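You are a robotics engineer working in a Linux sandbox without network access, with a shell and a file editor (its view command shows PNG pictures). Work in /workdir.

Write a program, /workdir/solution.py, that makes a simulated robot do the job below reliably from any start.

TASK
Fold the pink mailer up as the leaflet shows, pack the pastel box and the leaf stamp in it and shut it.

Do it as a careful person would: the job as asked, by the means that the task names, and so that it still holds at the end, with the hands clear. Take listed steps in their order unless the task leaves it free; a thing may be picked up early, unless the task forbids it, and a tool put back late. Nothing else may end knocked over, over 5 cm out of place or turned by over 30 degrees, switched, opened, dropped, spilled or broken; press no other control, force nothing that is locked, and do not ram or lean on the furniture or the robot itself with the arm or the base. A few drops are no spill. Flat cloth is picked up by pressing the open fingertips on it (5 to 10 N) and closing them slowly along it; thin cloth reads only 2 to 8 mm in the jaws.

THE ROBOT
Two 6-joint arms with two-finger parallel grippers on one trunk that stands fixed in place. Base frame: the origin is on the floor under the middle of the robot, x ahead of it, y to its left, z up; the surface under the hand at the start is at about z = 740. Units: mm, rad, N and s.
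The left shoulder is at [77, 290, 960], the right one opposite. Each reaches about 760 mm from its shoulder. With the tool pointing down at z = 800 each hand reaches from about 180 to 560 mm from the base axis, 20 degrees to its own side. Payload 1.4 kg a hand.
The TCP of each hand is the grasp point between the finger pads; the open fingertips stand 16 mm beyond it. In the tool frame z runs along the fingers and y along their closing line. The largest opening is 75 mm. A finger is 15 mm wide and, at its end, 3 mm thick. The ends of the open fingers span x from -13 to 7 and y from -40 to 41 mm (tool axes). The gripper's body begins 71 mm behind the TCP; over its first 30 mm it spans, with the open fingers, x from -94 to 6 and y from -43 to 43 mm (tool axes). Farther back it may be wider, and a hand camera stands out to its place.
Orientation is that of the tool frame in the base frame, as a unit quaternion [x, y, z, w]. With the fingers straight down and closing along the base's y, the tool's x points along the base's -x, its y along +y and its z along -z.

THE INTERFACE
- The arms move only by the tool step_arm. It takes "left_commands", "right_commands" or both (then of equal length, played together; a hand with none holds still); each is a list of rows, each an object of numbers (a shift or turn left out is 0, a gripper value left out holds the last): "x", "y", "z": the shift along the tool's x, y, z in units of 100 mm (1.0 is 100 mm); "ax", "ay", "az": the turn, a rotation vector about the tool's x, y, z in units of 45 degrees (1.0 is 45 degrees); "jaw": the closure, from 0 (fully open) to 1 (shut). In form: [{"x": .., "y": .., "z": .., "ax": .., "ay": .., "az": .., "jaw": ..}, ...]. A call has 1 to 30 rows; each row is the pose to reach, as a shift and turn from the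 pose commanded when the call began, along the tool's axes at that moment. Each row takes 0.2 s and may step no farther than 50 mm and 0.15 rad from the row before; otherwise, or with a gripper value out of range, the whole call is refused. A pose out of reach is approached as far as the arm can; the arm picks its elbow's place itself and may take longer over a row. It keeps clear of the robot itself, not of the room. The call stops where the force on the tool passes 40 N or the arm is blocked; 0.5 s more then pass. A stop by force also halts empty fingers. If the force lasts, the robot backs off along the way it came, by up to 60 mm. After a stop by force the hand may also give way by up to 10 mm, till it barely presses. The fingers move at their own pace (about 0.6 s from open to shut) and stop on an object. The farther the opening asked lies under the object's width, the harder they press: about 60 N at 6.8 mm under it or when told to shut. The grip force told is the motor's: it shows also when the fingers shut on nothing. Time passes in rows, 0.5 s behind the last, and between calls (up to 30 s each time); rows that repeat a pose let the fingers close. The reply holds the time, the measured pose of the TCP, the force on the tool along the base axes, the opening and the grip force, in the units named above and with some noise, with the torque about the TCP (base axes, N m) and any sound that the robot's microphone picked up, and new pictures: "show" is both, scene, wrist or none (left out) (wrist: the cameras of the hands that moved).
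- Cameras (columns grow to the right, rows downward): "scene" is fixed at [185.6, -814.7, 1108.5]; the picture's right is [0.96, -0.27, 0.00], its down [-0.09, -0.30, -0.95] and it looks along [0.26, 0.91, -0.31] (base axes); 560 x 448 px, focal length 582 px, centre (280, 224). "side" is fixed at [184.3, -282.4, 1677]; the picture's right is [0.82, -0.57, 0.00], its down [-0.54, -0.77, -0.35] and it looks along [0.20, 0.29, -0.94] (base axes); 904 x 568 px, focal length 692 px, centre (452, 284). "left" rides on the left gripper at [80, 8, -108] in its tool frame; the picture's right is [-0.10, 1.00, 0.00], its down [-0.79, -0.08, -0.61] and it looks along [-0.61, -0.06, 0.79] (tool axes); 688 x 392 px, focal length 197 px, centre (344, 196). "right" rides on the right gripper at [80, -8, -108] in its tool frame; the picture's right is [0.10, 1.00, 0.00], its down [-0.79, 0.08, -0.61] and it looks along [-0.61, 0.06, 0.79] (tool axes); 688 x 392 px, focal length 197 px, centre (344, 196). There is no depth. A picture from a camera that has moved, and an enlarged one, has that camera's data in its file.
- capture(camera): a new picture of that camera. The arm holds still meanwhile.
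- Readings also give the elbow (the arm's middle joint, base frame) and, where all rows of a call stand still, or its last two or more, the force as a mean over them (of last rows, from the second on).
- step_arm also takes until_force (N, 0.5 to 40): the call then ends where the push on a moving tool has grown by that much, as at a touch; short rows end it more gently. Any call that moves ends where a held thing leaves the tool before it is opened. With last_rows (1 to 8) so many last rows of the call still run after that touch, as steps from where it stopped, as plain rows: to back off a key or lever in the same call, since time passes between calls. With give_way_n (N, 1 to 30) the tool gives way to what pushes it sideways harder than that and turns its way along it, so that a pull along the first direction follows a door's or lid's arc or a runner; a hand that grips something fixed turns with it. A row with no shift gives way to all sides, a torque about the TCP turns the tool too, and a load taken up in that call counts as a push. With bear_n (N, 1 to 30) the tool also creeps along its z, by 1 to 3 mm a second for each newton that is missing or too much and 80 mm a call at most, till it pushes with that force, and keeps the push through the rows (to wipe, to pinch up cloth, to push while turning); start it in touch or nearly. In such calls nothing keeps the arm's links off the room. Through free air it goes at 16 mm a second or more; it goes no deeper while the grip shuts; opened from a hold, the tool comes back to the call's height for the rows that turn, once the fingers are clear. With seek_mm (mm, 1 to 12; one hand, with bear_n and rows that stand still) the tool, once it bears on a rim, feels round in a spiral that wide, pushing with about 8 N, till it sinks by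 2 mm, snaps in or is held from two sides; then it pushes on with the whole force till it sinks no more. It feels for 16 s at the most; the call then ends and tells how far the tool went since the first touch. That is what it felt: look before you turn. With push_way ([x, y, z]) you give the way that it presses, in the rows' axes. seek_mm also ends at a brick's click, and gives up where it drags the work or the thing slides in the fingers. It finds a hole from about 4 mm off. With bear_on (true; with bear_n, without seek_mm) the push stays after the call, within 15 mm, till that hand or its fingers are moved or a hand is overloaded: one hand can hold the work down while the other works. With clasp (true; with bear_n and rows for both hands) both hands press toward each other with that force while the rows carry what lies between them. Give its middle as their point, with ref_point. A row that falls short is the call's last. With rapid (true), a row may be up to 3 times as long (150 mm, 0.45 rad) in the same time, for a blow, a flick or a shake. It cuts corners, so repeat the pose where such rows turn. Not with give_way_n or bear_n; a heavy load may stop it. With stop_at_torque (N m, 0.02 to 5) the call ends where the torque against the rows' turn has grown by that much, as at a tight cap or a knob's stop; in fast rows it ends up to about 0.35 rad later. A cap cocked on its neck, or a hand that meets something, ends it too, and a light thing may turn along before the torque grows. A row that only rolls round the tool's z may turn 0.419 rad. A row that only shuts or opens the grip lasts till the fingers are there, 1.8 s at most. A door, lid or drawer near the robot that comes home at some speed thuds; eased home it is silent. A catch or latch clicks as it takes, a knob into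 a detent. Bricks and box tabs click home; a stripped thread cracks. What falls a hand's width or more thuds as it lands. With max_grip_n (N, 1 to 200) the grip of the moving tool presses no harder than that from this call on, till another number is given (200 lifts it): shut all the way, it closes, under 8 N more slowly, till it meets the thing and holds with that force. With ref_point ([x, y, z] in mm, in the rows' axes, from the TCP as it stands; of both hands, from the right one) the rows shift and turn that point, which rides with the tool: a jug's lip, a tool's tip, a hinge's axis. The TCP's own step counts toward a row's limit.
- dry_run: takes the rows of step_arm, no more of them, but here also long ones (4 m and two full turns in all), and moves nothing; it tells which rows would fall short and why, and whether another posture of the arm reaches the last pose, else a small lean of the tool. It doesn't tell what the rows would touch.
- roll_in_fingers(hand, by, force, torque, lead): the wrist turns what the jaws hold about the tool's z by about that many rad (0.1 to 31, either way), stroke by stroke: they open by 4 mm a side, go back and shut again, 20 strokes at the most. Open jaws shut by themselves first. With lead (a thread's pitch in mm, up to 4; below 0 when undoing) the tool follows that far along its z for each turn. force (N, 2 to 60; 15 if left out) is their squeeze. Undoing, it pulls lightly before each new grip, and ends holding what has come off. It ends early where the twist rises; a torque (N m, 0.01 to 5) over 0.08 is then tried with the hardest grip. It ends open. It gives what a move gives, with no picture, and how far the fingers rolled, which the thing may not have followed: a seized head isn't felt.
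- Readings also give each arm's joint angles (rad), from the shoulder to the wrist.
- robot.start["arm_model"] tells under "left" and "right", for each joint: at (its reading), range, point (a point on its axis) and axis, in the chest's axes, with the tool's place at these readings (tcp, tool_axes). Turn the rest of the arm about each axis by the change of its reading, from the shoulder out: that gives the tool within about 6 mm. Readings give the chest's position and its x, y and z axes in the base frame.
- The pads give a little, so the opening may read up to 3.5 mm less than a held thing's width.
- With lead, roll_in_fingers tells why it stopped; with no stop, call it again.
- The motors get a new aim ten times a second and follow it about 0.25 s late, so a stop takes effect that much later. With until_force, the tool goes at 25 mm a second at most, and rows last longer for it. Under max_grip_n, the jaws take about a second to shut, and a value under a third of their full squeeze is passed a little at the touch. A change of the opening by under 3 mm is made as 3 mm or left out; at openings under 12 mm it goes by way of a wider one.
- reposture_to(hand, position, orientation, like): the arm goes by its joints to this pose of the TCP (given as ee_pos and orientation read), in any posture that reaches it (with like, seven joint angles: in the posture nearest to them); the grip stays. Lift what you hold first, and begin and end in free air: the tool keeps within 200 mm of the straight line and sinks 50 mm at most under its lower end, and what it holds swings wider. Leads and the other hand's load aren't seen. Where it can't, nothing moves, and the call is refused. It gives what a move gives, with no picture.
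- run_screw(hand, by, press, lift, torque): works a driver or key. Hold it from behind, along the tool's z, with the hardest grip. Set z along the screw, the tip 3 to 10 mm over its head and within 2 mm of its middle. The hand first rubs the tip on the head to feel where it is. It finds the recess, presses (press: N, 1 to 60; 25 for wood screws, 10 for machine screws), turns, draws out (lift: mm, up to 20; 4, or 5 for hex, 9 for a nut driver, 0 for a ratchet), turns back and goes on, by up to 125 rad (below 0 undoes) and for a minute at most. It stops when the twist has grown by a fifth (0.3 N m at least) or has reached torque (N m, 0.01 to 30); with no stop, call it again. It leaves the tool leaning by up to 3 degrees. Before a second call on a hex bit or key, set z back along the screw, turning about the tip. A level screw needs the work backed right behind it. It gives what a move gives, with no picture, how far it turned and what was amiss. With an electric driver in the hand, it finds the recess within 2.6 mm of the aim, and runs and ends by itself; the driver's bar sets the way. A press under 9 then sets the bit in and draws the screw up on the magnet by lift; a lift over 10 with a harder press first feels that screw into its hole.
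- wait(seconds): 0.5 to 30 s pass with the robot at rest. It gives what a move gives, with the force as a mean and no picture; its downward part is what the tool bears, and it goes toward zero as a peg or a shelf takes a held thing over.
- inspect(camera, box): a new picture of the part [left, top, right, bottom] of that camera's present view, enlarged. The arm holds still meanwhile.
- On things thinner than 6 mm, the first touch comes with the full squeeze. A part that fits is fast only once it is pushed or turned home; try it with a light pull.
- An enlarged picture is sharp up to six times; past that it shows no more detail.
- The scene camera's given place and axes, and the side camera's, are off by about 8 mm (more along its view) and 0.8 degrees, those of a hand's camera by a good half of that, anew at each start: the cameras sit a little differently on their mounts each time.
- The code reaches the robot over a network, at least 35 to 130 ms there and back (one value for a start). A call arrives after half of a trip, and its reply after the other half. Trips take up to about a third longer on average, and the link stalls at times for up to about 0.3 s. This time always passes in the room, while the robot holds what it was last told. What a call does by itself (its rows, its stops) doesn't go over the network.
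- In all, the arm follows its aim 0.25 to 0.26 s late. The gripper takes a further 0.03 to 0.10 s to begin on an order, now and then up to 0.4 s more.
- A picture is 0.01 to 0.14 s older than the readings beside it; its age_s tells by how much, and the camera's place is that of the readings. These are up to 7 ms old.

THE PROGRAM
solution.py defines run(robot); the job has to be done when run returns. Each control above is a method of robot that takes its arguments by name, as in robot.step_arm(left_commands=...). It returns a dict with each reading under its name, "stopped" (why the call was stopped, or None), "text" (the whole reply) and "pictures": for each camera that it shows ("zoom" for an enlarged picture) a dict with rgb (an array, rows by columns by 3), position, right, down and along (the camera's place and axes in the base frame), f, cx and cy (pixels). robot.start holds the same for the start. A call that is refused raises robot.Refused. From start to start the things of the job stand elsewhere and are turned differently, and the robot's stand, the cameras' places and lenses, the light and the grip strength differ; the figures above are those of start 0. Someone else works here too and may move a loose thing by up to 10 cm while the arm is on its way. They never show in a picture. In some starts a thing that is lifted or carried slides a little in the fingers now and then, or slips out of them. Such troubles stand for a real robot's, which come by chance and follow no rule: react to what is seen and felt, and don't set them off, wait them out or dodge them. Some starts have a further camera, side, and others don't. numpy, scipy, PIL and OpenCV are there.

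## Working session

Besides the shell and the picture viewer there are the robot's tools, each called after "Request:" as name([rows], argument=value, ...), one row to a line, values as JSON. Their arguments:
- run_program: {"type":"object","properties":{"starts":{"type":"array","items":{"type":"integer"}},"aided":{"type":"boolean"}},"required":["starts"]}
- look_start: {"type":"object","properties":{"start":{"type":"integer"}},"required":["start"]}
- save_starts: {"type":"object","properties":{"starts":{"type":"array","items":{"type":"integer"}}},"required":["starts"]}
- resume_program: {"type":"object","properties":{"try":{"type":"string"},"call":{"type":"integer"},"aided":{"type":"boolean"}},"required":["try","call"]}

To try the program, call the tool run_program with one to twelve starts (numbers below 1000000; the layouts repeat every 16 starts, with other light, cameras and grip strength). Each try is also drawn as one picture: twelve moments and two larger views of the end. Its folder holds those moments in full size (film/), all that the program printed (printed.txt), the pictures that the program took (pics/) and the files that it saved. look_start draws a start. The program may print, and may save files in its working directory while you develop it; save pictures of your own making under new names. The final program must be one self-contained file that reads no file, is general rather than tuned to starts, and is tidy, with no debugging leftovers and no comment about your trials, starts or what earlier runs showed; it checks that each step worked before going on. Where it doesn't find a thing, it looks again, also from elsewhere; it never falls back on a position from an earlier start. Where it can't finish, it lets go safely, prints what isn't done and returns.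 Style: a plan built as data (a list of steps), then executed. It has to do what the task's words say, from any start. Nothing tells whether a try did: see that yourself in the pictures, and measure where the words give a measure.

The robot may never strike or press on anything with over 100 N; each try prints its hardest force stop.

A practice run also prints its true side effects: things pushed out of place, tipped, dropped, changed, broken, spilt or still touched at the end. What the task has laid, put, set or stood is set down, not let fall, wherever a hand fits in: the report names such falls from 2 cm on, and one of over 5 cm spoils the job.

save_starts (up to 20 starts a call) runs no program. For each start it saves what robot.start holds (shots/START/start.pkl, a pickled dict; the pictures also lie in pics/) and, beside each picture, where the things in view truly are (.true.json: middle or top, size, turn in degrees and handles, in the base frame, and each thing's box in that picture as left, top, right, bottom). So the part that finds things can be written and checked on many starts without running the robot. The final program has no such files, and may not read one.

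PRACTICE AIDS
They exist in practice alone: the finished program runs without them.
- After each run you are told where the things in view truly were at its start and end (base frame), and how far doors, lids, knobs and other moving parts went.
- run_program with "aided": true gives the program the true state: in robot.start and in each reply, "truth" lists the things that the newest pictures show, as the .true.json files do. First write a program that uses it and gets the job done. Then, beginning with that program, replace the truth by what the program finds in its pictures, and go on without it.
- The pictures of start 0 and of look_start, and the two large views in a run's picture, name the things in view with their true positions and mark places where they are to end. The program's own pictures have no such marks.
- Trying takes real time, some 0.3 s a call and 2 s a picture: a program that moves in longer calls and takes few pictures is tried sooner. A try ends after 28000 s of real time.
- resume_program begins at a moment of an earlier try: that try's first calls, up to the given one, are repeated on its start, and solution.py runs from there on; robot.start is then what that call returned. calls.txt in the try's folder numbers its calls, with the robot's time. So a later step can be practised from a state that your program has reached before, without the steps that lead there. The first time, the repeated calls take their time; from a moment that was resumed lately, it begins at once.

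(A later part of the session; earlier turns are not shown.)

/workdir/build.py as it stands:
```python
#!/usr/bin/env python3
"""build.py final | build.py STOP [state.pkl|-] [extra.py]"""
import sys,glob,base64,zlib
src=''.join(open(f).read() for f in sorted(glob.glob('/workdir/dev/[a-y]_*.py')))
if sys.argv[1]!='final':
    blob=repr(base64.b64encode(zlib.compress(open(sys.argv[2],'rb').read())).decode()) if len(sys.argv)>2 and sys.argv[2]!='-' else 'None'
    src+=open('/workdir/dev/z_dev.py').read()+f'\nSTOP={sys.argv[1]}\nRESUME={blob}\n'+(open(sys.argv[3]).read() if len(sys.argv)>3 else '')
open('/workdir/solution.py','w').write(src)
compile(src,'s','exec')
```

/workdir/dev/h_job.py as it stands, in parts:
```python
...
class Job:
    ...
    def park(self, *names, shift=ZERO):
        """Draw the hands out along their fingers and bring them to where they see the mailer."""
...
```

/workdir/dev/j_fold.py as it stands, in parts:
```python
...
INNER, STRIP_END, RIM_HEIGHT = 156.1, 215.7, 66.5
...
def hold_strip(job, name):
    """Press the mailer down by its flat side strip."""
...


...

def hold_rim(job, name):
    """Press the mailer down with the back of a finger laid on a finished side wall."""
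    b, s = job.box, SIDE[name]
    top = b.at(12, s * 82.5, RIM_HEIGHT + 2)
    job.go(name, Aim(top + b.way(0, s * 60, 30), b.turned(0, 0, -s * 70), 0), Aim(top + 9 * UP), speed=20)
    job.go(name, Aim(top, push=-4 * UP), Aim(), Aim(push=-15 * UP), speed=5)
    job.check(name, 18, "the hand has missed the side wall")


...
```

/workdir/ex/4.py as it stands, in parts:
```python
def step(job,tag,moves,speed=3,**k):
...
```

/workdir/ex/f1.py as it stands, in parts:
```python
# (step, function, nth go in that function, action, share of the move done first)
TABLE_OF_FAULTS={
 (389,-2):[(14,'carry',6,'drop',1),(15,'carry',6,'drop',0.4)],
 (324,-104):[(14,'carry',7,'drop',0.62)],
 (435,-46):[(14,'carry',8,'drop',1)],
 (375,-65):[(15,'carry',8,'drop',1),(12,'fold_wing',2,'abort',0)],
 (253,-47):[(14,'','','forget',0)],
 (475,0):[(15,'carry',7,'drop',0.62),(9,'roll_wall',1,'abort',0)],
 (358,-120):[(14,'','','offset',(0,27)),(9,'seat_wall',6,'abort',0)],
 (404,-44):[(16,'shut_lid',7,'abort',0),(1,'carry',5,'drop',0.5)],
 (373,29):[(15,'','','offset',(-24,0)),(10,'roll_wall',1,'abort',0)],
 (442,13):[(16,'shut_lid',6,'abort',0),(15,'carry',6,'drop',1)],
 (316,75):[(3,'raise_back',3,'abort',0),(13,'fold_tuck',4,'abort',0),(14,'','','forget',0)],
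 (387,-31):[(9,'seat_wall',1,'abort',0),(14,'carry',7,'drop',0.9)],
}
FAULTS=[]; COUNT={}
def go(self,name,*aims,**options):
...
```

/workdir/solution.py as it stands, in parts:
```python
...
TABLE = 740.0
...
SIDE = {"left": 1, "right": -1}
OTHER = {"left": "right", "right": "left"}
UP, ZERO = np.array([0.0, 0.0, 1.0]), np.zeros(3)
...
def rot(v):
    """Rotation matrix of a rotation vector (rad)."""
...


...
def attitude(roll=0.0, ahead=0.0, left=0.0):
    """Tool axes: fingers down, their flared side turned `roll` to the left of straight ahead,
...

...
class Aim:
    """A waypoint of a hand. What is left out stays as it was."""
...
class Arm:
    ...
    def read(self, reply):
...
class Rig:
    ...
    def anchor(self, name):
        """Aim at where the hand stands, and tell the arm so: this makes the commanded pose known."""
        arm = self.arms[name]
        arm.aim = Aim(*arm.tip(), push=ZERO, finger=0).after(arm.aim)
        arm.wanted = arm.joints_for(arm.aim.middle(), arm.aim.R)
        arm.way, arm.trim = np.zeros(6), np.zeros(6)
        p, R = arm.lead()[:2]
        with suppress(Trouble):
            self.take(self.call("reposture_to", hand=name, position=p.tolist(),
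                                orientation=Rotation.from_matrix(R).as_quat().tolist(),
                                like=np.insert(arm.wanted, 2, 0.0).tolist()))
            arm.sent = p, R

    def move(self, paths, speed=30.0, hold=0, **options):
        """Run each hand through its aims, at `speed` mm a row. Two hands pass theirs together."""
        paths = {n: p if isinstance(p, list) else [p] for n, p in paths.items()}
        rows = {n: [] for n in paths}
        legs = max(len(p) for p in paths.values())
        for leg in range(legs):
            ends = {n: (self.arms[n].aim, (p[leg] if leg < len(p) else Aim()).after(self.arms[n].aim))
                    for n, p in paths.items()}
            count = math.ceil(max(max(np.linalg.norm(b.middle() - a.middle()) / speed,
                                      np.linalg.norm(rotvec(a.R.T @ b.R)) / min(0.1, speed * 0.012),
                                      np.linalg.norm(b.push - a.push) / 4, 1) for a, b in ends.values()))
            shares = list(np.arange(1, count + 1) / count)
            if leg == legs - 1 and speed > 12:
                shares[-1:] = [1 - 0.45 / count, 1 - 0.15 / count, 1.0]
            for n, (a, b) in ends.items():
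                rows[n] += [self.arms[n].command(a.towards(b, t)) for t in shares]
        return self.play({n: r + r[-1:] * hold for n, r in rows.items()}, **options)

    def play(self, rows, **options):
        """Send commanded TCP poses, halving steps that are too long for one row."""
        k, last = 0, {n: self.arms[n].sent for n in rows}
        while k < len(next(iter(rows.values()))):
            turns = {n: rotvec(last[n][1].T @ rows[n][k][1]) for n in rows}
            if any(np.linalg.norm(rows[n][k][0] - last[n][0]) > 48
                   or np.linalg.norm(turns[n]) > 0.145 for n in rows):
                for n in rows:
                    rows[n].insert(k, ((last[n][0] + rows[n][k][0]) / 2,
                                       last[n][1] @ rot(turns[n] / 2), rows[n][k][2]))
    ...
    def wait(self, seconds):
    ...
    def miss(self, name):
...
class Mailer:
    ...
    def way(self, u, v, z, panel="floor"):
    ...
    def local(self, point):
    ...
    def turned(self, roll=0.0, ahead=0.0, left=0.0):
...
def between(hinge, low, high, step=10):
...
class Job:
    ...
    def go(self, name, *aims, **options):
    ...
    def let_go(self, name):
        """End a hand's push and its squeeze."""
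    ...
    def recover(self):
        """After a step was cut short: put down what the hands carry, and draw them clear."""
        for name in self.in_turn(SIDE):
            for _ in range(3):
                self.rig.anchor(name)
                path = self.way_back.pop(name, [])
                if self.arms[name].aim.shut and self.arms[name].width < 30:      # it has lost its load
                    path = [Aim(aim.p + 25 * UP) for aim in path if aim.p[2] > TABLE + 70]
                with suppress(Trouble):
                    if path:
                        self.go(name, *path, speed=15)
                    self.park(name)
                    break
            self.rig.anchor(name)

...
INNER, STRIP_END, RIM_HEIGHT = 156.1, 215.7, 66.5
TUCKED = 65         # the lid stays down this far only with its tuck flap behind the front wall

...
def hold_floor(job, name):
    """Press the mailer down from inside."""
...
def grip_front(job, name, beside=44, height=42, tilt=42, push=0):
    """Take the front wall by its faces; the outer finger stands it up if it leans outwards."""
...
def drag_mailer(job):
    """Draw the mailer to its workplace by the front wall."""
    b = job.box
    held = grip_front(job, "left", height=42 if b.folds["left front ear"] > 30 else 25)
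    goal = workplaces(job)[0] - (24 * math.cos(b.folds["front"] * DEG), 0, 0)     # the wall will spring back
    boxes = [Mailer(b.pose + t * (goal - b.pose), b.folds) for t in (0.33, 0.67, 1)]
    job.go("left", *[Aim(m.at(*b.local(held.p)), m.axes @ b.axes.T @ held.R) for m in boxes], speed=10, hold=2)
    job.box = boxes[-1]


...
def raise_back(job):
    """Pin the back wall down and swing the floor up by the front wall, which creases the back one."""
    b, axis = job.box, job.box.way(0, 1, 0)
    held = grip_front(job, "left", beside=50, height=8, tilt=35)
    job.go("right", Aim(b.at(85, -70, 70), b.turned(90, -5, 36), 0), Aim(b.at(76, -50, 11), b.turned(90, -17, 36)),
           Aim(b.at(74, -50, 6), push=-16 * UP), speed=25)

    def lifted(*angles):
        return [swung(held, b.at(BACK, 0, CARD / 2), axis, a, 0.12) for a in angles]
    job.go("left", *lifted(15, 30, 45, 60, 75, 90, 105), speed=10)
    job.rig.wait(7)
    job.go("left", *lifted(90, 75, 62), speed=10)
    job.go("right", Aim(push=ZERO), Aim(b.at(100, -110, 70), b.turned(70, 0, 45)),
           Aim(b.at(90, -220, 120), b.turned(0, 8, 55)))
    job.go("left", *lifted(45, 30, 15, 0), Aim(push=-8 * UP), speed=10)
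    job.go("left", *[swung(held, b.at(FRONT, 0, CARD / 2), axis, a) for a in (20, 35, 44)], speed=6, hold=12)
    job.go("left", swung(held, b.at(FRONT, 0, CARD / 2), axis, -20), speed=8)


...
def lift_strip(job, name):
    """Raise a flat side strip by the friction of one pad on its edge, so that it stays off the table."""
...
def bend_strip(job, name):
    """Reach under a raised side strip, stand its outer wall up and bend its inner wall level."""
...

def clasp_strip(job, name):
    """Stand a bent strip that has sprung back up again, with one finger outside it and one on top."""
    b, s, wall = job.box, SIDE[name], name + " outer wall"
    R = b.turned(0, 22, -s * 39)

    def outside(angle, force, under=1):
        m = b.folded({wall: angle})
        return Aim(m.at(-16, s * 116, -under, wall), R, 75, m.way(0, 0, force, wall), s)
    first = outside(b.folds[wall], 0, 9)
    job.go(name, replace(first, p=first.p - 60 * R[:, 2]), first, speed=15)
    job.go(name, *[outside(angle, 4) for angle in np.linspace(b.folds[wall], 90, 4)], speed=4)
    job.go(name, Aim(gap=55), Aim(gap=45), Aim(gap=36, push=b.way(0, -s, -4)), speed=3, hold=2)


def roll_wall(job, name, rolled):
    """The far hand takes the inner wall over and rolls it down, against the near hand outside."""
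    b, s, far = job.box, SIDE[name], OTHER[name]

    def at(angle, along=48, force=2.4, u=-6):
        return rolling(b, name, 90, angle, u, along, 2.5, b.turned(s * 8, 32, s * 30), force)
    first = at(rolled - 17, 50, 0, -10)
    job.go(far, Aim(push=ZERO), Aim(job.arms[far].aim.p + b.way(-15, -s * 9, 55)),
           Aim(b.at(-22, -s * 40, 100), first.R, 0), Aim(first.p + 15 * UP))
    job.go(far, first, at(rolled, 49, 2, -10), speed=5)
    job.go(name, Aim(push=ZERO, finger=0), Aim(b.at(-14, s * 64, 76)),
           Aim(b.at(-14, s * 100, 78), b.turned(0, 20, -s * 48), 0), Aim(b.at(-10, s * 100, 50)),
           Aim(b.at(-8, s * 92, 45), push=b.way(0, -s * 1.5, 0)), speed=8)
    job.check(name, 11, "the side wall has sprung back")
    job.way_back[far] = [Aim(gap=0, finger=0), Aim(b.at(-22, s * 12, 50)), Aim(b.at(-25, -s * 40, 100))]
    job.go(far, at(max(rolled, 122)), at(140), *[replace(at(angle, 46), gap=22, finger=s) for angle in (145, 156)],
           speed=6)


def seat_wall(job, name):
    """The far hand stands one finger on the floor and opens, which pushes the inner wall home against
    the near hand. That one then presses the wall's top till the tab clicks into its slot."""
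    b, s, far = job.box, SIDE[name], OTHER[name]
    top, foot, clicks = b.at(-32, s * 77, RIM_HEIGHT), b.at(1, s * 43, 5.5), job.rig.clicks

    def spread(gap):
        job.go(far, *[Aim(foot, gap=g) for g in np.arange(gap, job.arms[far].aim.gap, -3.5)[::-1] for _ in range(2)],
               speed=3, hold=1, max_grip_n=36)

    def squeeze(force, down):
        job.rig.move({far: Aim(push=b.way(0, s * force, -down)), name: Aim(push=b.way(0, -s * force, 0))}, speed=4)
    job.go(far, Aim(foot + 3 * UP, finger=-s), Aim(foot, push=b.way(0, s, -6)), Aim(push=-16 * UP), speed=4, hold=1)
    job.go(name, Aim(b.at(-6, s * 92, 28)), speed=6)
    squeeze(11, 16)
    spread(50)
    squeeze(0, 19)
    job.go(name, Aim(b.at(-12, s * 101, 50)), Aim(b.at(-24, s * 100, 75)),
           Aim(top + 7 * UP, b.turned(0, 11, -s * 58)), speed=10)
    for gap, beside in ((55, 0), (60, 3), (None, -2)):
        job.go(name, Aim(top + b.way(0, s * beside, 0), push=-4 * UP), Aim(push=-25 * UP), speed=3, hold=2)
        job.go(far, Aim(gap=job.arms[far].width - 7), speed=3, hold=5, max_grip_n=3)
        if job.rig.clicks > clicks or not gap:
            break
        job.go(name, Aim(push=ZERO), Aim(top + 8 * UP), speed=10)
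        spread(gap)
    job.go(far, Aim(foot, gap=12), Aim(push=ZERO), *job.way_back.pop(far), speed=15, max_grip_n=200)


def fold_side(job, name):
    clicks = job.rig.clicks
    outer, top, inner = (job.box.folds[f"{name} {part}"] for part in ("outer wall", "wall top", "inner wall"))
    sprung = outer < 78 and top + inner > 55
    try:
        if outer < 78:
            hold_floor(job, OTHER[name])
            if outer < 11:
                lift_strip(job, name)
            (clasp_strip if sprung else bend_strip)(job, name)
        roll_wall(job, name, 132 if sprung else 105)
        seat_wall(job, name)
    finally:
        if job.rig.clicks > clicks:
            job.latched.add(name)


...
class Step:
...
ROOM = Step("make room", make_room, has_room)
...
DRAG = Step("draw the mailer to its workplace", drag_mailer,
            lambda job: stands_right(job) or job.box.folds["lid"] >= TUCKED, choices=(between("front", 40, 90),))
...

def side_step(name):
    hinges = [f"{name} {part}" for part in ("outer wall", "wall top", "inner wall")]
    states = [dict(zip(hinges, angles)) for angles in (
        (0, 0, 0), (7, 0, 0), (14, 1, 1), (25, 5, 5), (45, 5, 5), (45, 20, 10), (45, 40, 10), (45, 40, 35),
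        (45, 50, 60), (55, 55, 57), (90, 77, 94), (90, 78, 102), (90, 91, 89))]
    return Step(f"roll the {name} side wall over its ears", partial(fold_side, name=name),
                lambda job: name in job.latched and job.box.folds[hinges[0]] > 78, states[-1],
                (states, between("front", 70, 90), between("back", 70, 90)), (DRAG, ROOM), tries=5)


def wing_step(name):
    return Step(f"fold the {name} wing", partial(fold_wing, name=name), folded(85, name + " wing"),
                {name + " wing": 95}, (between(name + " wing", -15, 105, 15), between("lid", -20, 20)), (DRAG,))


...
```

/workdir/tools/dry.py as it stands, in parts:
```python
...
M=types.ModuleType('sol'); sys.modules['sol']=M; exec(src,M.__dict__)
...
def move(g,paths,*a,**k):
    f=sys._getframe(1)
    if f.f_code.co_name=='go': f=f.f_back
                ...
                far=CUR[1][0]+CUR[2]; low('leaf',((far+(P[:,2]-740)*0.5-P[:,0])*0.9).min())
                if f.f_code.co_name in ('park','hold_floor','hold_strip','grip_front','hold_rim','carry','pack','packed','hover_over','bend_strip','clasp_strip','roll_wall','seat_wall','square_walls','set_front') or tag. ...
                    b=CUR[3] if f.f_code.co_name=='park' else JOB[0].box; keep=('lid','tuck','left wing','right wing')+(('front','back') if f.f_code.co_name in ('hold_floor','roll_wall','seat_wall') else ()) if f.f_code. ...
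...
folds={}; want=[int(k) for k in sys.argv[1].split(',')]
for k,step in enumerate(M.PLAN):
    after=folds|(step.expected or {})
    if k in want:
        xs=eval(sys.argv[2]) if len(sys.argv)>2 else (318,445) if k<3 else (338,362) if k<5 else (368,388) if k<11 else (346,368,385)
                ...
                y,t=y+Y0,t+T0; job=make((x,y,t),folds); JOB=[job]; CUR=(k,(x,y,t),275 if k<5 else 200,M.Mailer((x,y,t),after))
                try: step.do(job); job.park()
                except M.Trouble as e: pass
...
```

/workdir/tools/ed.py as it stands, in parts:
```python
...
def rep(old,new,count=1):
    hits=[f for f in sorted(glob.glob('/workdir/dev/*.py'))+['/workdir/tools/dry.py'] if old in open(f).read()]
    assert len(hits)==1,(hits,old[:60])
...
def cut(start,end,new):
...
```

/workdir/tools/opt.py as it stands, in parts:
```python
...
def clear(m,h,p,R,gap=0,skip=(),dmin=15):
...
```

```bash
cd /workdir; cat > /tmp/e.py <<'EOF'
import sys; sys.path.insert(0,'/workdir/tools')
from ed import *
cut('def clasp_strip(job, name):','def roll_wall(job','''def flatten_strip(job, name):
    """Hook a side strip that has sprung back, and press it flat till its creases have lost their set."""
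    b, s, far = job.box, SIDE[name], OTHER[name]

    def at(v, height, tilt, outwards=0, down=0):
        return Aim(b.at(-12, s * v, height), b.turned(0, 30, s * tilt), 0, b.way(0, s * outwards, -down), 0)
    (hold_rim if far in job.latched else hold_strip)(job, far)
    job.go(name, at(170, 155, -5), at(35, 145, 12), at(35, 54, 18))
    job.go(name, at(60, 60, 18, 1), at(76, 67, 18, 2), at(100, 65, 15, 2), at(140, 45, 8, 2, 1), at(172, 22, 0, 1, 2),
           at(190, 5, -8, 0, 7), speed=8)
    job.rig.wait(15)
    job.go(name, at(200, 30, -8), at(215, 70, -10), speed=12)


def is_open(job, name):
    """Whether a side strip lies straight enough to be folded from the start, or stands already."""
    outer, top, inner = (job.box.folds[f"{name} {part}"] for part in STRIP)
    return outer >= STANDING or outer + top + inner < 80


''')
rep('def roll_wall(job, name, rolled):','def roll_wall(job, name):')
rep('first = at(rolled - 17, 50, 0, -10)','first = at(88, 50, 0, -10)')
rep('first, at(rolled, 49, 2, -10), speed=5)','first, at(105, 49, 2, -10), speed=5)')
rep('''    job.go(far, at(max(rolled, 122)), at(140), *[replace(at(angle, 46), gap=22, finger=s) for angle in (145, 156)],
           speed=6)''','''    job.go(far, at(122), at(140), *[replace(at(angle, 46), gap=22, finger=s) for angle in (145, 156)], speed=6)''')
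cut('def fold_side(job, name):','        seat_wall(job, name)','''def fold_side(job, name):
    clicks, outer = job.rig.clicks, job.box.folds[name + " outer wall"]
    try:
        if outer < STANDING:
            hold_floor(job, OTHER[name])
            if outer < 11:
                lift_strip(job, name)
            bend_strip(job, name)
        roll_wall(job, name)
''')
rep('''TUCKED = 65 ''','''STRIP = ("outer wall", "wall top", "inner wall")
STANDING = 78       # an outer wall stays up this far only with its inner wall's tab caught
TUCKED = 65 ''')
rep('''    held = grip_front(job, "left", height=42 if b.folds["left front ear"] > 30 else 25)
''','''    name = "right" if 10 < b.folds["left outer wall"] < STANDING else "left"
    held = grip_front(job, name, height=42 if b.folds[name + " front ear"] > 30 else 25)
''')
rep('''    job.go("left", *[Aim(m.at(*b.local(held.p))''','''    job.go(name, *[Aim(m.at(*b.local(held.p))''')
cut('def side_step(name):','def wing_step','''def side_step(name):
    hinges = [f"{name} {part}" for part in STRIP]
    states = [dict(zip(hinges, angles)) for angles in (
        (0, 0, 0), (7, 0, 0), (14, 1, 1), (25, 5, 5), (18, 18, 4), (18, 18, 18), (30, 25, 15), (45, 5, 5), (45, 20, 10),
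        (45, 40, 10), (45, 40, 35), (45, 50, 60), (55, 55, 57), (90, 77, 94), (90, 78, 102), (90, 91, 89))]
    choices = (states, between("front", 70, 90), between("back", 70, 90))
    flatten = Step(f"flatten the {name} side strip", partial(flatten_strip, name=name), partial(is_open, name=name),
                   states[5], choices, (DRAG, ROOM), tries=2)
    return Step(f"roll the {name} side wall over its ears", partial(fold_side, name=name),
                lambda job: name in job.latched and job.box.folds[hinges[0]] >= STANDING, states[-1],
                choices, (flatten, DRAG, ROOM), tries=5)


''')
# raise_back: press the floor down again if the step is cut short
rep('''    job.go("left", *lifted(15, 30, 45, 60, 75, 90, 105), speed=10)
''','''    away = [Aim(push=ZERO), Aim(b.at(100, -110, 70), b.turned(70, 0, 45)), Aim(b.at(90, -230, 120), b.turned(0, 8, 55))]
    job.way_back["right"] = away + [Aim(b.at(10, -180, 120), b.turned(0, 8, 25)), Aim(b.at(0, -175, 6))]    # floor down
    job.go("left", *lifted(15, 30, 45, 60, 75, 90, 105), speed=10)
''')
rep('''    job.go("right", Aim(push=ZERO), Aim(b.at(100, -110, 70), b.turned(70, 0, 45)),
           Aim(b.at(90, -220, 120), b.turned(0, 8, 55)))
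    job.go("left", *lifted(45, 30, 15, 0), Aim(push=-8 * UP), speed=10)
''','''    job.go("right", *away)
    job.go("left", *lifted(45, 30, 15, 0), Aim(push=-8 * UP), speed=10)
    job.way_back.clear()
''')
# recover: later goes rise and turn upright first
rep('''            for _ in range(3):
                self.rig.anchor(name)
                path = self.way_back.pop(name, [])
                if self.arms[name].aim.shut and self.arms[name].width < 30:      # it has lost its load
                    path = [Aim(aim.p + 25 * UP) for aim in path if aim.p[2] > TABLE + 70]
                with suppress(Trouble):
                    if path:
''','''            arm = self.arms[name]
            for upright in (0, 0, 0.6, 1):
                self.rig.anchor(name)
                path = self.way_back.pop(name, [])
                if arm.aim.shut and arm.width < 30:      # it has lost its load
                    path = [Aim(aim.p + 25 * UP) for aim in path if aim.p[2] > TABLE + 70]
                with suppress(Trouble):
                    if upright:     # it cannot be drawn back as it leans
                        self.let_go(name)
                        path = [Aim(arm.aim.p + 25 * UP, rot(upright * np.cross(UP, arm.aim.R[:, 2])) @ arm.aim.R)]
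                    if path:
''')
# press again more lightly after a force stop
rep('''        return self.play({n: r + r[-1:] * hold for n, r in rows.items()}, **options)
''','''        try:
            return self.play({n: r + r[-1:] * hold for n, r in rows.items()}, **options)
        except Trouble as stop:
            aims = {n: self.arms[n].aim for n in paths}
            pressing = any(np.linalg.norm(aims[n].push) > 8 and np.linalg.norm(self.miss(n)) < 25 for n in paths)
            if not pressing or "passed its limit" not in str(stop) or "other arm" in str(stop):
                raise
        for n in paths:     # a push was stopped for its force: press again, more lightly
            self.anchor(n)
        return self.move({n: replace(aim, push=0.7 * aim.push) for n, aim in aims.items()}, 5, hold, **options)
''')
rep("'bend_strip','clasp_strip',","'bend_strip','flatten_strip',")
EOF
python3 /tmp/e.py; ./build.py final; awk 'length>120{print FILENAME": "FNR": "length}' solution.py
python3 - <<'EOF'
import numpy as np
exec(open('/workdir/solution.py').read())
R=attitude(-90,-30,-25); print(R[:,2],(rot(1*np.cross(UP,R[:,2]))@R)[:,2])
EOF
```

```text
[-0.48399113 -0.40332594 -0.77658275] [-0.0395901  -0.03299175 -0.9986712 ]
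```

```bash
cd /workdir; python3 - <<'EOF'
s=open('tools/dry.py').read()
s=s.replace("try: step.do(job); job.park()","job.latched={n for n in M.SIDE if folds.get(n+' outer wall',0)>78}\n                try: eval(os.environ.get('FN','step.do'))(job); job.park()")
s=s.replace("for k,step in enumerate(M.PLAN):\n","for k,step in enumerate(M.PLAN):\n    if os.environ.get('FN') and k in want: folds=folds|eval(os.environ.get('FOLDS','{}'))\n")
open('tools/dry.py','w').write(s)
EOF
FN='step.needs[0].do' python3 tools/dry.py 9 '(380,400,470)'; FN='step.needs[0].do' python3 tools/dry.py 10 '(380,400,470)'; echo drag;  FN='step.needs[1].do' FOLDS='{"left outer wall":20}' python3 tools/dry.py 9 '(380,400,470)'; echo rb; FN='lambda job:(job.go("right",M.Aim(job.box.at(90,-230,120),job.box.turned(0,8,55)),M.Aim(job.box.at(10, -180, 120), job.box.turned(0, 8, 25)), M.Aim(job.box.at(0, -175, 6))))' python3 tools/dry.py 3 '(318,345,400)'
```

```text
10 hold_rim:4 card=-1 l left wing(380,-15,5)
10 hold_rim:5 card=-1 l left wing(380,-15,5)
drag
rb
```

```bash
cd /workdir; cat > /tmp/e.py <<'EOF'
import sys; sys.path.insert(0,'/workdir/tools')
from ed import *
rep('def hold_rim(job, name):','def hold_rim(job, name, u=12):')
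rep('top = b.at(12, s * 82.5, RIM_HEIGHT + 2)','top = b.at(u, s * 82.5, RIM_HEIGHT + 2)')
rep('''    (hold_rim if far in job.latched else hold_strip)(job, far)
''','''    if far in job.latched:
        hold_rim(job, far, u=-5)
    else:
        hold_strip(job, far)
''')
EOF
python3 /tmp/e.py
python3 - <<'EOF'
s=open('/workdir/ex/f1.py').read()
i=s.index('TABLE_OF_FAULTS={'); j=s.index('FAULTS=[]')
open('/workdir/ex/f2.py','w').write(s[:i]+'''TABLE_OF_FAULTS={
 (389,-2):[(9,'seat_wall',2,'abort',0),(10,'roll_wall',1,'abort',0)],
 (324,-104):[(3,'raise_back',3,'drop',0),(9,'roll_wall',3,'abort',0)],
 (435,-46):[(9,'roll_wall',4,'abort',0),(10,'seat_wall',3,'abort',0)],
 (375,-65):[(3,'raise_back',2,'drop',1),(10,'seat_wall',2,'abort',0),(15,'carry',8,'drop',1)],
 (271,-161):[(9,'roll_wall',2,'abort',0),(10,'roll_wall',4,'abort',0)],
 (358,-120):[(9,'seat_wall',3,'abort',0),(10,'roll_wall',3,'abort',0)],
 (442,13):[(2,'raise_front',7,'abort',0),(9,'roll_wall',1,'abort',0),(14,'carry',8,'drop',1)],
 (316,75):[(3,'raise_back',3,'abort',0),(9,'seat_wall',2,'abort',0)],
 (387,-31):[(9,'seat_wall',2,'abort',0),(9,'seat_wall',4,'abort',0)],
}
'''+s[j:])
EOF
./build.py 16 - ex/f2.py
```

```text
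(no output)
```

Request:
run_program(starts=[100,101,108,109,110,111,112,113,114,115,118,119], aided=true)

```text
start 100: the program ran to its end; ended at 1204 s after 498 calls; force stops 0; side effects: none; picture: runs/082_start100/film.png
truly, at the start (base frame, mm): pink mailer middle [253.0, -47.0, 741.0], turned -113.0 degrees; pastel box middle [300.0, 261.0, 749.0], turned -157.0 degrees; pink mailer inside top [257.0, -49.0, 743.0], turned -113.0 degrees; leaf stamp middle [315.0, -364.0, 749.0], turned 52.0 degrees; pink mailer left front ear middle [221.0, 83.0, 741.0], turned to -0.0 degrees (shut 90.0, open 0.0); pink mailer left outer wall middle [300.0, 62.0, 741.0], turned to -0.0 degrees (shut 90.0, open 0.0); pink mailer left wall top middle [313.0, 93.0, 741.0], turned to -0.0 degrees (shut 90.0, open 0.0); pink mailer right back ear middle [285.0, -178.0, 741.0], turned to 0.0 degrees (shut 90.0, open 0.0); pink mailer left inner wall middle [326.0, 124.0, 741.0], turned to -0.0 degrees (shut 90.0, open 0.0); pink mailer right outer wall middle [206.0, -157.0, 741.0], turned to -0.0 degrees (shut 90.0, open 0.0); pink mailer right lid wing middle [363.0, -202.0, 741.0], turned to 0.0 degrees (shut 90.0, open 0.0); pink mailer right wall top middle [193.0, -188.0, 741.0], turned to -0.0 degrees (shut 90.0, open 0.0); pink mailer back wall middle [329.0, -79.0, 741.0], turned to -0.0 degrees (shut 90.0, open 0.0); pink mailer right inner wall middle [180.0, -218.0, 741.0], turned to -0.0 degrees (shut 90.0, open 0.0); pink mailer left back ear middle [369.0, 20.0, 741.0], turned to 0.0 degrees (shut 90.0, open 0.0); pink mailer front wall middle [178.0, -15.0, 741.0], turned to 0.0 degrees (shut 90.0, open 0.0)
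truly, at the end (base frame, mm): pink mailer middle [371.0, -5.0, 741.0], turned -91.0 degrees; pastel box middle [368.0, 6.0, 752.0], turned 89.0 degrees; pink mailer inside top [375.0, -5.0, 743.0], turned -91.0 degrees; leaf stamp middle [369.0, -18.0, 770.0], turned 89.0 degrees; pink mailer right wall top middle [370.0, -91.0, 802.0], turned to 93.1 degrees (shut 90.0, open 0.0); pink mailer left wall top middle [373.0, 80.0, 802.0], turned to 94.1 degrees (shut 90.0, open 0.0); pink mailer right outer wall middle [370.0, -94.0, 772.0], turned to 89.6 degrees (shut 90.0, open 0.0); pink mailer left outer wall middle [373.0, 83.0, 772.0], turned to 89.6 degrees (shut 90.0, open 0.0); pink mailer left front ear middle [344.0, 80.0, 771.0], turned to 89.4 degrees (shut 90.0, open 0.0); pink mailer right inner wall middle [370.0, -87.0, 772.0], turned to 86.3 degrees (shut 90.0, open 0.0); pink mailer left inner wall middle [373.0, 76.0, 772.0], turned to 85.2 degrees (shut 90.0, open 0.0); pink mailer left lid wing middle [374.0, 71.0, 779.0], turned to 92.7 degrees (shut 90.0, open 0.0); pink mailer right lid wing middle [371.0, -80.0, 779.0], turned to 95.7 degrees (shut 90.0, open 0.0); pink mailer left back ear middle [402.0, 79.0, 770.0], turned to 89.5 degrees (shut 90.0, open 0.0); pink mailer lid middle [372.0, -5.0, 801.0], turned to 90.5 degrees (shut 90.0, open 0.0); pink mailer tuck flap middle [322.0, -4.0, 772.0], turned to 89.1 degrees (shut 90.0, open 0.0)
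truly, parts that move: pink mailer left front ear turns from 90 (shut) to 0 (open) degrees: -0 at the start, -28 to 158.2 on the way, 89.4 at the end; pink mailer left outer wall turns from 90 (shut) to 0 (open) degrees: -0 at the start, -0.2 to 90.4 on the way, 89.6 at the end; pink mailer left wall top turns from 90 (shut) to 0 (open) degrees: -0 at the start, -0 to 99.1 on the way, 94.1 at the end; pink mailer right back ear turns from 90 (shut) to 0 (open) degrees: 0 at the start, -29.2 to 155.2 on the way, 89.4 at the end; pink mailer left inner wall turns from 90 (shut) to 0 (open) degrees: -0 at the start, -0 to 110.8 on the way, 85.2 at the end; pink mailer right outer wall turns from 90 (shut) to 0 (open) degrees: -0 at the start, -0.2 to 90.4 on the way, 89.6 at the end; pink mailer right lid wing turns from 90 (shut) to 0 (open) degrees: 0 at the start, -1.4 to 171.2 on the way, 95.7 at the end; pink mailer right wall top turns from 90 (shut) to 0 (open) degrees: -0 at the start, -0.1 to 99.4 on the way, 93.1 at the end

start 101: the program ran to its end; ended at 1241 s after 508 calls; force stops 0; side effects: none; picture: runs/082_start101/film.png
truly, at the start (base frame, mm): pink mailer middle [475.0, 0.0, 741.0], turned -54.0 degrees; pastel box middle [535.0, 397.0, 749.0], turned -69.0 degrees; pink mailer inside top [478.0, 2.0, 743.0], turned -54.0 degrees; leaf stamp middle [515.0, -195.0, 749.0], turned -39.0 degrees; pink mailer left inner wall middle [365.0, 150.0, 741.0], turned to -0.0 degrees (shut 90.0, open 0.0); pink mailer left wall top middle [384.0, 123.0, 741.0], turned to -0.0 degrees (shut 90.0, open 0.0); pink mailer left outer wall middle [404.0, 96.0, 741.0], turned to -0.0 degrees (shut 90.0, open 0.0); pink mailer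 left front ear middle [346.0, 39.0, 741.0], turned to -0.0 degrees (shut 90.0, open 0.0); pink mailer left back ear middle [476.0, 134.0, 741.0], turned to 0.0 degrees (shut 90.0, open 0.0); yellow t-shirt middle [572.0, -473.0, 762.0], its own corners (two of the hem, then the upper outer ends) [[521.0, -480.0, 745.0], [540.0, -471.0, 742.0], [610.0, -530.0, 741.0], [488.0, -395.0, 741.0]], the middle of its top edge [620.0, -429.0, 742.0], 22% lying open; pink mailer front wall middle [409.0, -49.0, 741.0], turned to 0.0 degrees (shut 90.0, open 0.0); pink mailer left lid wing middle [547.0, 176.0, 741.0], turned to 0.0 degrees (shut 90.0, open 0.0); pink mailer back wall middle [541.0, 49.0, 741.0], turned to -0.0 degrees (shut 90.0, open 0.0); pink mailer lid middle [606.0, 96.0, 741.0], turned to -0.0 degrees (shut 90.0, open 0.0); pink mailer right front ear middle [473.0, -134.0, 741.0], turned to -0.0 degrees (shut 90.0, open 0.0)
truly, at the end (base frame, mm): pink mailer middle [409.0, 1.0, 741.0], turned -93.0 degrees; pastel box middle [409.0, 14.0, 752.0], turned -93.0 degrees; pink mailer inside top [413.0, 1.0, 743.0], turned -93.0 degrees; leaf stamp middle [403.0, -8.0, 770.0], turned 88.0 degrees; pink mailer right wall top middle [404.0, -84.0, 802.0], turned to 93.8 degrees (shut 90.0, open 0.0); pink mailer left wall top middle [413.0, 86.0, 802.0], turned to 92.8 degrees (shut 90.0, open 0.0); pink mailer right outer wall middle [404.0, -87.0, 772.0], turned to 89.6 degrees (shut 90.0, open 0.0); pink mailer left front ear middle [384.0, 88.0, 771.0], turned to 89.4 degrees (shut 90.0, open 0.0); pink mailer left outer wall middle [413.0, 90.0, 772.0], turned to 89.6 degrees (shut 90.0, open 0.0); pink mailer right front ear middle [375.0, -82.0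, 771.0], turned to 89.4 degrees (shut 90.0, open 0.0); pink mailer right inner wall middle [404.0, -80.0, 772.0], turned to 85.5 degrees (shut 90.0, open 0.0); pink mailer left inner wall middle [413.0, 82.0, 773.0], turned to 86.6 degrees (shut 90.0, open 0.0); pink mailer right lid wing middle [406.0, -74.0, 779.0], turned to 95.4 degrees (shut 90.0, open 0.0); pink mailer left lid wing middle [413.0, 76.0, 779.0], turned to 95.5 degrees (shut 90.0, open 0.0); pink mailer right back ear middle [432.0, -85.0, 770.0], turned to 89.5 degrees (shut 90.0, open 0.0); pink mailer left back ear middle [441.0, 85.0, 770.0], turned to 89.5 degrees (shut 90.0, open 0.0)
truly, parts that move: pink mailer left inner wall turns from 90 (shut) to 0 (open) degrees: -0 at the start, -0 to 110.1 on the way, 86.6 at the end; pink mailer left wall top turns from 90 (shut) to 0 (open) degrees: -0 at the start, -0 to 99.3 on the way, 92.8 at the end; pink mailer left outer wall turns from 90 (shut) to 0 (open) degrees: -0 at the start, -0.2 to 90.4 on the way, 89.6 at the end; pink mailer left front ear turns from 90 (shut) to 0 (open) degrees: -0 at the start, -29 to 157.5 on the way, 89.4 at the end; pink mailer left back ear turns from 90 (shut) to 0 (open) degrees: 0 at the start, -28.1 to 153.9 on the way, 89.5 at the end; pink mailer front wall turns from 90 (shut) to 0 (open) degrees: 0 at the start, 0 to 148.9 on the way, 89.2 at the end; pink mailer left lid wing turns from 90 (shut) to 0 (open) degrees: 0 at the start, 0 to 169.9 on the way, 95.5 at the end; pink mailer back wall turns from 90 (shut) to 0 (open) degrees: -0 at the start, -0.3 to 148.5 on the way, 91.2 at the end

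start 108: the program ran to its end; ended at 1103 s after 442 calls; force stops 1, the hardest at 40 N; side effects: none; picture: runs/082_start108/film.png
truly, at the start (base frame, mm): pink mailer middle [442.0, 13.0, 741.0], turned -60.0 degrees; pastel box middle [514.0, 311.0, 749.0], turned -84.0 degrees; pink mailer inside top [445.0, 15.0, 743.0], turned -60.0 degrees; leaf stamp middle [540.0, -353.0, 749.0], turned 123.0 degrees; pink mailer left front ear middle [318.0, 65.0, 741.0], turned to -0.0 degrees (shut 90.0, open 0.0); pink mailer left wall top middle [365.0, 145.0, 741.0], turned to -0.0 degrees (shut 90.0, open 0.0); pink mailer left inner wall middle [348.0, 173.0, 741.0], turned to -0.0 degrees (shut 90.0, open 0.0); pink mailer left outer wall middle [382.0, 116.0, 741.0], turned to -0.0 degrees (shut 90.0, open 0.0); pink mailer left back ear middle [457.0, 146.0, 741.0], turned to 0.0 degrees (shut 90.0, open 0.0); pink mailer front wall middle [371.0, -28.0, 741.0], turned to 0.0 degrees (shut 90.0, open 0.0); pink mailer back wall middle [513.0, 54.0, 741.0], turned to -0.0 degrees (shut 90.0, open 0.0); pink mailer left lid wing middle [532.0, 181.0, 741.0], turned to 0.0 degrees (shut 90.0, open 0.0); pink mailer right front ear middle [426.0, -121.0, 741.0], turned to -0.0 degrees (shut 90.0, open 0.0); yellow t-shirt middle [522.0, -573.0, 762.0], its own corners (two of the hem, then the upper outer ends) [[471.0, -580.0, 745.0], [490.0, -571.0, 742.0], [560.0, -630.0, 741.0], [438.0, -495.0, 741.0]], the middle of its top edge [570.0, -529.0, 742.0], 22% lying open; pink mailer lid middle [582.0, 95.0, 741.0], turned to -0.0 degrees (shut 90.0, open 0.0); pink mailer right outer wall middle [502.0, -90.0, 741.0], turned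 to -0.0 degrees (shut 90.0, open 0.0)
truly, at the end (base frame, mm): pink mailer middle [386.0, -2.0, 741.0], turned -90.0 degrees; pastel box middle [514.0, 311.0, 749.0], turned -84.0 degrees; pink mailer inside top [390.0, -2.0, 743.0], turned -90.0 degrees; leaf stamp middle [540.0, -353.0, 749.0], turned 123.0 degrees; pink mailer left inner wall middle [387.0, 161.0, 796.0], turned to 1.1 degrees (shut 90.0, open 0.0); pink mailer left wall top middle [387.0, 145.0, 767.0], turned to 37.1 degrees (shut 90.0, open 0.0); pink mailer right inner wall middle [386.0, -188.0, 743.0], turned to -0.1 degrees (shut 90.0, open 0.0); pink mailer left lid wing middle [459.0, 97.0, 851.0], turned to -4.5 degrees (shut 90.0, open 0.0); pink mailer right lid wing middle [456.0, -101.0, 851.0], turned to 0.5 degrees (shut 90.0, open 0.0); pink mailer right wall top middle [386.0, -155.0, 742.0], turned to 1.2 degrees (shut 90.0, open 0.0); pink mailer left front ear middle [344.0, 94.0, 775.0], turned to 60.3 degrees (shut 90.0, open 0.0); pink mailer right front ear middle [346.0, -88.0, 776.0], turned to 87.6 degrees (shut 90.0, open 0.0); pink mailer left outer wall middle [387.0, 115.0, 753.0], turned to 22.0 degrees (shut 90.0, open 0.0); pink mailer right outer wall middle [386.0, -121.0, 742.0], turned to 0.2 degrees (shut 90.0, open 0.0); pink mailer right back ear middle [420.0, -88.0, 774.0], turned to 86.6 degrees (shut 90.0, open 0.0); pink mailer left back ear middle [421.0, 85.0, 774.0], turned to 85.3 degrees (shut 90.0, open 0.0)
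truly, parts that move: pink mailer left front ear turns from 90 (shut) to 0 (open) degrees: -0 at the start, -28.7 to 159.4 on the way, 60.3 at the end; pink mailer left wall top turns from 90 (shut) to 0 (open) degrees: -0 at the start, -0 to 143 on the way, 37.1 at the end; pink mailer left inner wall turns from 90 (shut) to 0 (open) degrees: -0 at the start, -1.6 to 13.7 on the way, 1.1 at the end; pink mailer left outer wall turns from 90 (shut) to 0 (open) degrees: -0 at the start, -0.4 to 90.4 on the way, 22 at the end; pink mailer left back ear turns from 90 (shut) to 0 (open) degrees: 0 at the start, -28 to 154.2 on the way, 85.3 at the end; pink mailer front wall turns from 90 (shut) to 0 (open) degrees: 0 at the start, 0 to 148.9 on the way, 71.2 at the end; pink mailer back wall turns from 90 (shut) to 0 (open) degrees: -0 at the start, -0.1 to 148.4 on the way, 80.2 at the end; pink mailer left lid wing turns from 90 (shut) to 0 (open) degrees: 0 at the start, -4.6 to 0.1 on the way, -4.5 at the end
raise the front wall: injected
roll the left side wall over its ears: injected
roll the left side wall over its ears: the fingers have missed the side strip
roll the left side wall over its ears: the fingers have missed the side strip
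roll the left side wall over its ears: the fingers have missed the side strip

start 109: the program ran to its end; ended at 1236 s after 513 calls; force stops 0; side effects: none; picture: runs/082_start109/film.png
truly, at the start (base frame, mm): pink mailer middle [480.0, 21.0, 741.0], turned -127.0 degrees; pastel box middle [537.0, 380.0, 749.0], turned -165.0 degrees; pink mailer inside top [483.0, 18.0, 743.0], turned -127.0 degrees; leaf stamp middle [479.0, -209.0, 749.0], turned -104.0 degrees; yellow t-shirt middle [522.0, -473.0, 762.0], its own corners (two of the hem, then the upper outer ends) [[471.0, -480.0, 745.0], [490.0, -471.0, 742.0], [560.0, -530.0, 741.0], [438.0, -395.0, 741.0]], the middle of its top edge [570.0, -429.0, 742.0], 22% lying open; pink mailer right inner wall middle [367.0, -127.0, 741.0], turned to -0.0 degrees (shut 90.0, open 0.0); pink mailer right wall top middle [387.0, -101.0, 741.0], turned to -0.0 degrees (shut 90.0, open 0.0)
truly, at the end (base frame, mm): pink mailer middle [360.0, 1.0, 741.0], turned -88.0 degrees; pastel box middle [357.0, 11.0, 752.0], turned 92.0 degrees; pink mailer inside top [364.0, 2.0, 743.0], turned -88.0 degrees; leaf stamp middle [358.0, -10.0, 770.0], turned -88.0 degrees; pink mailer left wall top middle [357.0, 87.0, 802.0], turned to 94.0 degrees (shut 90.0, open 0.0); pink mailer right wall top middle [363.0, -84.0, 802.0], turned to 94.1 degrees (shut 90.0, open 0.0); pink mailer left outer wall middle [357.0, 90.0, 772.0], turned to 89.6 degrees (shut 90.0, open 0.0); pink mailer right outer wall middle [364.0, -87.0, 772.0], turned to 89.6 degrees (shut 90.0, open 0.0); pink mailer right front ear middle [334.0, -85.0, 771.0], turned to 89.4 degrees (shut 90.0, open 0.0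); pink mailer left front ear middle [328.0, 85.0, 771.0], turned to 89.4 degrees (shut 90.0, open 0.0); pink mailer left inner wall middle [357.0, 83.0, 772.0], turned to 85.3 degrees (shut 90.0, open 0.0); pink mailer left lid wing middle [359.0, 78.0, 778.0], turned to 92.0 degrees (shut 90.0, open 0.0); pink mailer right inner wall middle [363.0, -80.0, 772.0], turned to 85.2 degrees (shut 90.0, open 0.0); pink mailer right lid wing middle [364.0, -73.0, 778.0], turned to 95.8 degrees (shut 90.0, open 0.0); pink mailer left back ear middle [386.0, 88.0, 770.0], turned to 89.5 degrees (shut 90.0, open 0.0); pink mailer right back ear middle [392.0, -83.0, 770.0], turned to 89.5 degrees (shut 90.0, open 0.0)
truly, parts that move: pink mailer right inner wall turns from 90 (shut) to 0 (open) degrees: -0 at the start, -0 to 106.8 on the way, 85.2 at the end; pink mailer right wall top turns from 90 (shut) to 0 (open) degrees: -0 at the start, -0 to 99.3 on the way, 94.1 at the end; pink mailer left front ear turns from 90 (shut) to 0 (open) degrees: -0 at the start, -30.4 to 158.5 on the way, 89.4 at the end; pink mailer right outer wall turns from 90 (shut) to 0 (open) degrees: -0 at the start, -0.2 to 90.4 on the way, 89.6 at the end; pink mailer right back ear turns from 90 (shut) to 0 (open) degrees: 0 at the start, -26 to 155.4 on the way, 89.5 at the end; pink mailer front wall turns from 90 (shut) to 0 (open) degrees: 0 at the start, 0 to 149.3 on the way, 89.2 at the end; pink mailer right lid wing turns from 90 (shut) to 0 (open) degrees: 0 at the start, -1.5 to 169.9 on the way, 95.8 at the end; pink mailer right front ear turns from 90 (shut) to 0 (open) degrees: -0 at the start, -30.4 to 154.9 on the way, 89.4 at the end

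start 110: the program ran to its end; ended at 1574 s after 612 calls; force stops 1, the hardest at 40 N; side effects: none; picture: runs/082_start110/film.png
truly, at the start (base frame, mm): pink mailer middle [316.0, 75.0, 741.0], turned -101.0 degrees; pastel box middle [353.0, 379.0, 749.0], turned 86.0 degrees; pink mailer inside top [320.0, 74.0, 743.0], turned -101.0 degrees; leaf stamp middle [362.0, -282.0, 749.0], turned -84.0 degrees; pink mailer right outer wall middle [293.0, -42.0, 741.0], turned to -0.0 degrees (shut 90.0, open 0.0); pink mailer right wall top middle [286.0, -75.0, 741.0], turned to -0.0 degrees (shut 90.0, open 0.0); pink mailer right inner wall middle [279.0, -107.0, 741.0], turned to -0.0 degrees (shut 90.0, open 0.0); pink mailer right front ear middle [216.0, -14.0, 741.0], turned to -0.0 degrees (shut 90.0, open 0.0); pink mailer right back ear middle [374.0, -46.0, 741.0], turned to 0.0 degrees (shut 90.0, open 0.0); pink mailer front wall middle [236.0, 91.0, 741.0], turned to 0.0 degrees (shut 90.0, open 0.0); pink mailer back wall middle [397.0, 59.0, 741.0], turned to -0.0 degrees (shut 90.0, open 0.0); pink mailer right lid wing middle [456.0, -55.0, 741.0], turned to 0.0 degrees (shut 90.0, open 0.0); pink mailer left inner wall middle [353.0, 257.0, 741.0], turned to -0.0 degrees (shut 90.0, open 0.0); pink mailer left wall top middle [346.0, 225.0, 741.0], turned to -0.0 degrees (shut 90.0, open 0.0); pink mailer left outer wall middle [340.0, 192.0, 741.0], turned to -0.0 degrees (shut 90.0, open 0.0); pink mailer left front ear middle [258.0, 196.0, 741.0], turned to -0.0 degrees (shut 90.0, open 0.0)
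truly, at the end (base frame, mm): pink mailer middle [399.0, -4.0, 741.0], turned -90.0 degrees; pastel box middle [353.0, 379.0, 749.0], turned 86.0 degrees; pink mailer inside top [403.0, -4.0, 743.0], turned -90.0 degrees; leaf stamp middle [365.0, -362.0, 749.0], turned -90.0 degrees; pink mailer left inner wall middle [399.0, 153.0, 798.0], turned to 33.0 degrees (shut 90.0, open 0.0); pink mailer left wall top middle [399.0, 144.0, 767.0], turned to 20.7 degrees (shut 90.0, open 0.0); pink mailer right inner wall middle [400.0, -189.0, 742.0], turned to -0.2 degrees (shut 90.0, open 0.0); pink mailer left lid wing middle [477.0, 96.0, 849.0], turned to 0.6 degrees (shut 90.0, open 0.0); pink mailer right wall top middle [400.0, -156.0, 742.0], turned to 1.3 degrees (shut 90.0, open 0.0); pink mailer right lid wing middle [477.0, -103.0, 849.0], turned to 0.2 degrees (shut 90.0, open 0.0); pink mailer left front ear middle [365.0, 88.0, 773.0], turned to 73.2 degrees (shut 90.0, open 0.0); pink mailer left outer wall middle [399.0, 113.0, 753.0], turned to 22.2 degrees (shut 90.0, open 0.0); pink mailer right front ear middle [367.0, -90.0, 773.0], turned to 86.9 degrees (shut 90.0, open 0.0); pink mailer right outer wall middle [400.0, -123.0, 742.0], turned to 0.2 degrees (shut 90.0, open 0.0); pink mailer left back ear middle [436.0, 84.0, 775.0], turned to 84.3 degrees (shut 90.0, open 0.0); pink mailer right back ear middle [436.0, -90.0, 775.0], turned to 84.9 degrees (shut 90.0, open 0.0)
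truly, parts that move: pink mailer right outer wall turns from 90 (shut) to 0 (open) degrees: -0 at the start, -0.2 to 1.9 on the way, 0.2 at the end; pink mailer right wall top turns from 90 (shut) to 0 (open) degrees: -0 at the start, -0.3 to 1.4 on the way, 1.3 at the end; pink mailer right inner wall turns from 90 (shut) to 0 (open) degrees: -0 at the start, -0.4 to -0 on the way, -0.2 at the end; pink mailer right front ear turns from 90 (shut) to 0 (open) degrees: -0 at the start, -25 to 156.8 on the way, 86.9 at the end; pink mailer right back ear turns from 90 (shut) to 0 (open) degrees: 0 at the start, -27.9 to 153.4 on the way, 84.9 at the end; pink mailer front wall turns from 90 (shut) to 0 (open) degrees: 0 at the start, 0 to 147.3 on the way, 82.4 at the end; pink mailer back wall turns from 90 (shut) to 0 (open) degrees: -0 at the start, -0.4 to 148.4 on the way, 76.6 at the end; pink mailer right lid wing turns from 90 (shut) to 0 (open) degrees: 0 at the start, 0 to 0.3 on the way, 0.2 at the end
raise the back wall: injected
set the front wall upright: stopped in row 4 (right hand): the force on the tool passed its limit at 40 N (the readings are from after the stop); the commanded pose is now the measured one
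roll the left side wall over its ears: injected
roll the left side wall over its ears: stopped in row 3 (right hand): the arm was blocked (hand on the other arm); the commanded pose is now the measured one
roll the left side wall over its ears: the side wall has sprung back
roll the left side wall over its ears: stopped in row 7 (right hand): the arm was blocked (hand on something outside); the commanded pose is now the measured one
draw the mailer to its workplace: the front wall is not in the fingers
roll the left side wall over its ears: the fingers have missed the side strip

start 111: the program ran to its end; ended at 1249 s after 489 calls; force stops 0; side effects: none; picture: runs/082_start111/film.png
truly, at the start (base frame, mm): pink mailer middle [387.0, -31.0, 741.0], turned -69.0 degrees; pastel box middle [442.0, 305.0, 749.0], turned -114.0 degrees; pink mailer inside top [391.0, -30.0, 743.0], turned -69.0 degrees; leaf stamp middle [400.0, -322.0, 749.0], turned -44.0 degrees; pink mailer right front ear middle [351.0, -161.0, 741.0], turned to -0.0 degrees (shut 90.0, open 0.0); pink mailer left wall top middle [332.0, 111.0, 741.0], turned to -0.0 degrees (shut 90.0, open 0.0); pink mailer left inner wall middle [320.0, 142.0, 741.0], turned to -0.0 degrees (shut 90.0, open 0.0); pink mailer left outer wall middle [344.0, 80.0, 741.0], turned to -0.0 degrees (shut 90.0, open 0.0); pink mailer left front ear middle [273.0, 40.0, 741.0], turned to -0.0 degrees (shut 90.0, open 0.0); pink mailer right wall top middle [442.0, -174.0, 741.0], turned to -0.0 degrees (shut 90.0, open 0.0); pink mailer right outer wall middle [430.0, -142.0, 741.0], turned to -0.0 degrees (shut 90.0, open 0.0); pink mailer right inner wall middle [454.0, -205.0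, 741.0], turned to -0.0 degrees (shut 90.0, open 0.0); pink mailer left back ear middle [424.0, 98.0, 741.0], turned to 0.0 degrees (shut 90.0, open 0.0); pink mailer front wall middle [311.0, -61.0, 741.0], turned to 0.0 degrees (shut 90.0, open 0.0); pink mailer right back ear middle [501.0, -103.0, 741.0], turned to 0.0 degrees (shut 90.0, open 0.0); pink mailer left lid wing middle [503.0, 120.0, 741.0], turned to 0.0 degrees (shut 90.0, open 0.0)
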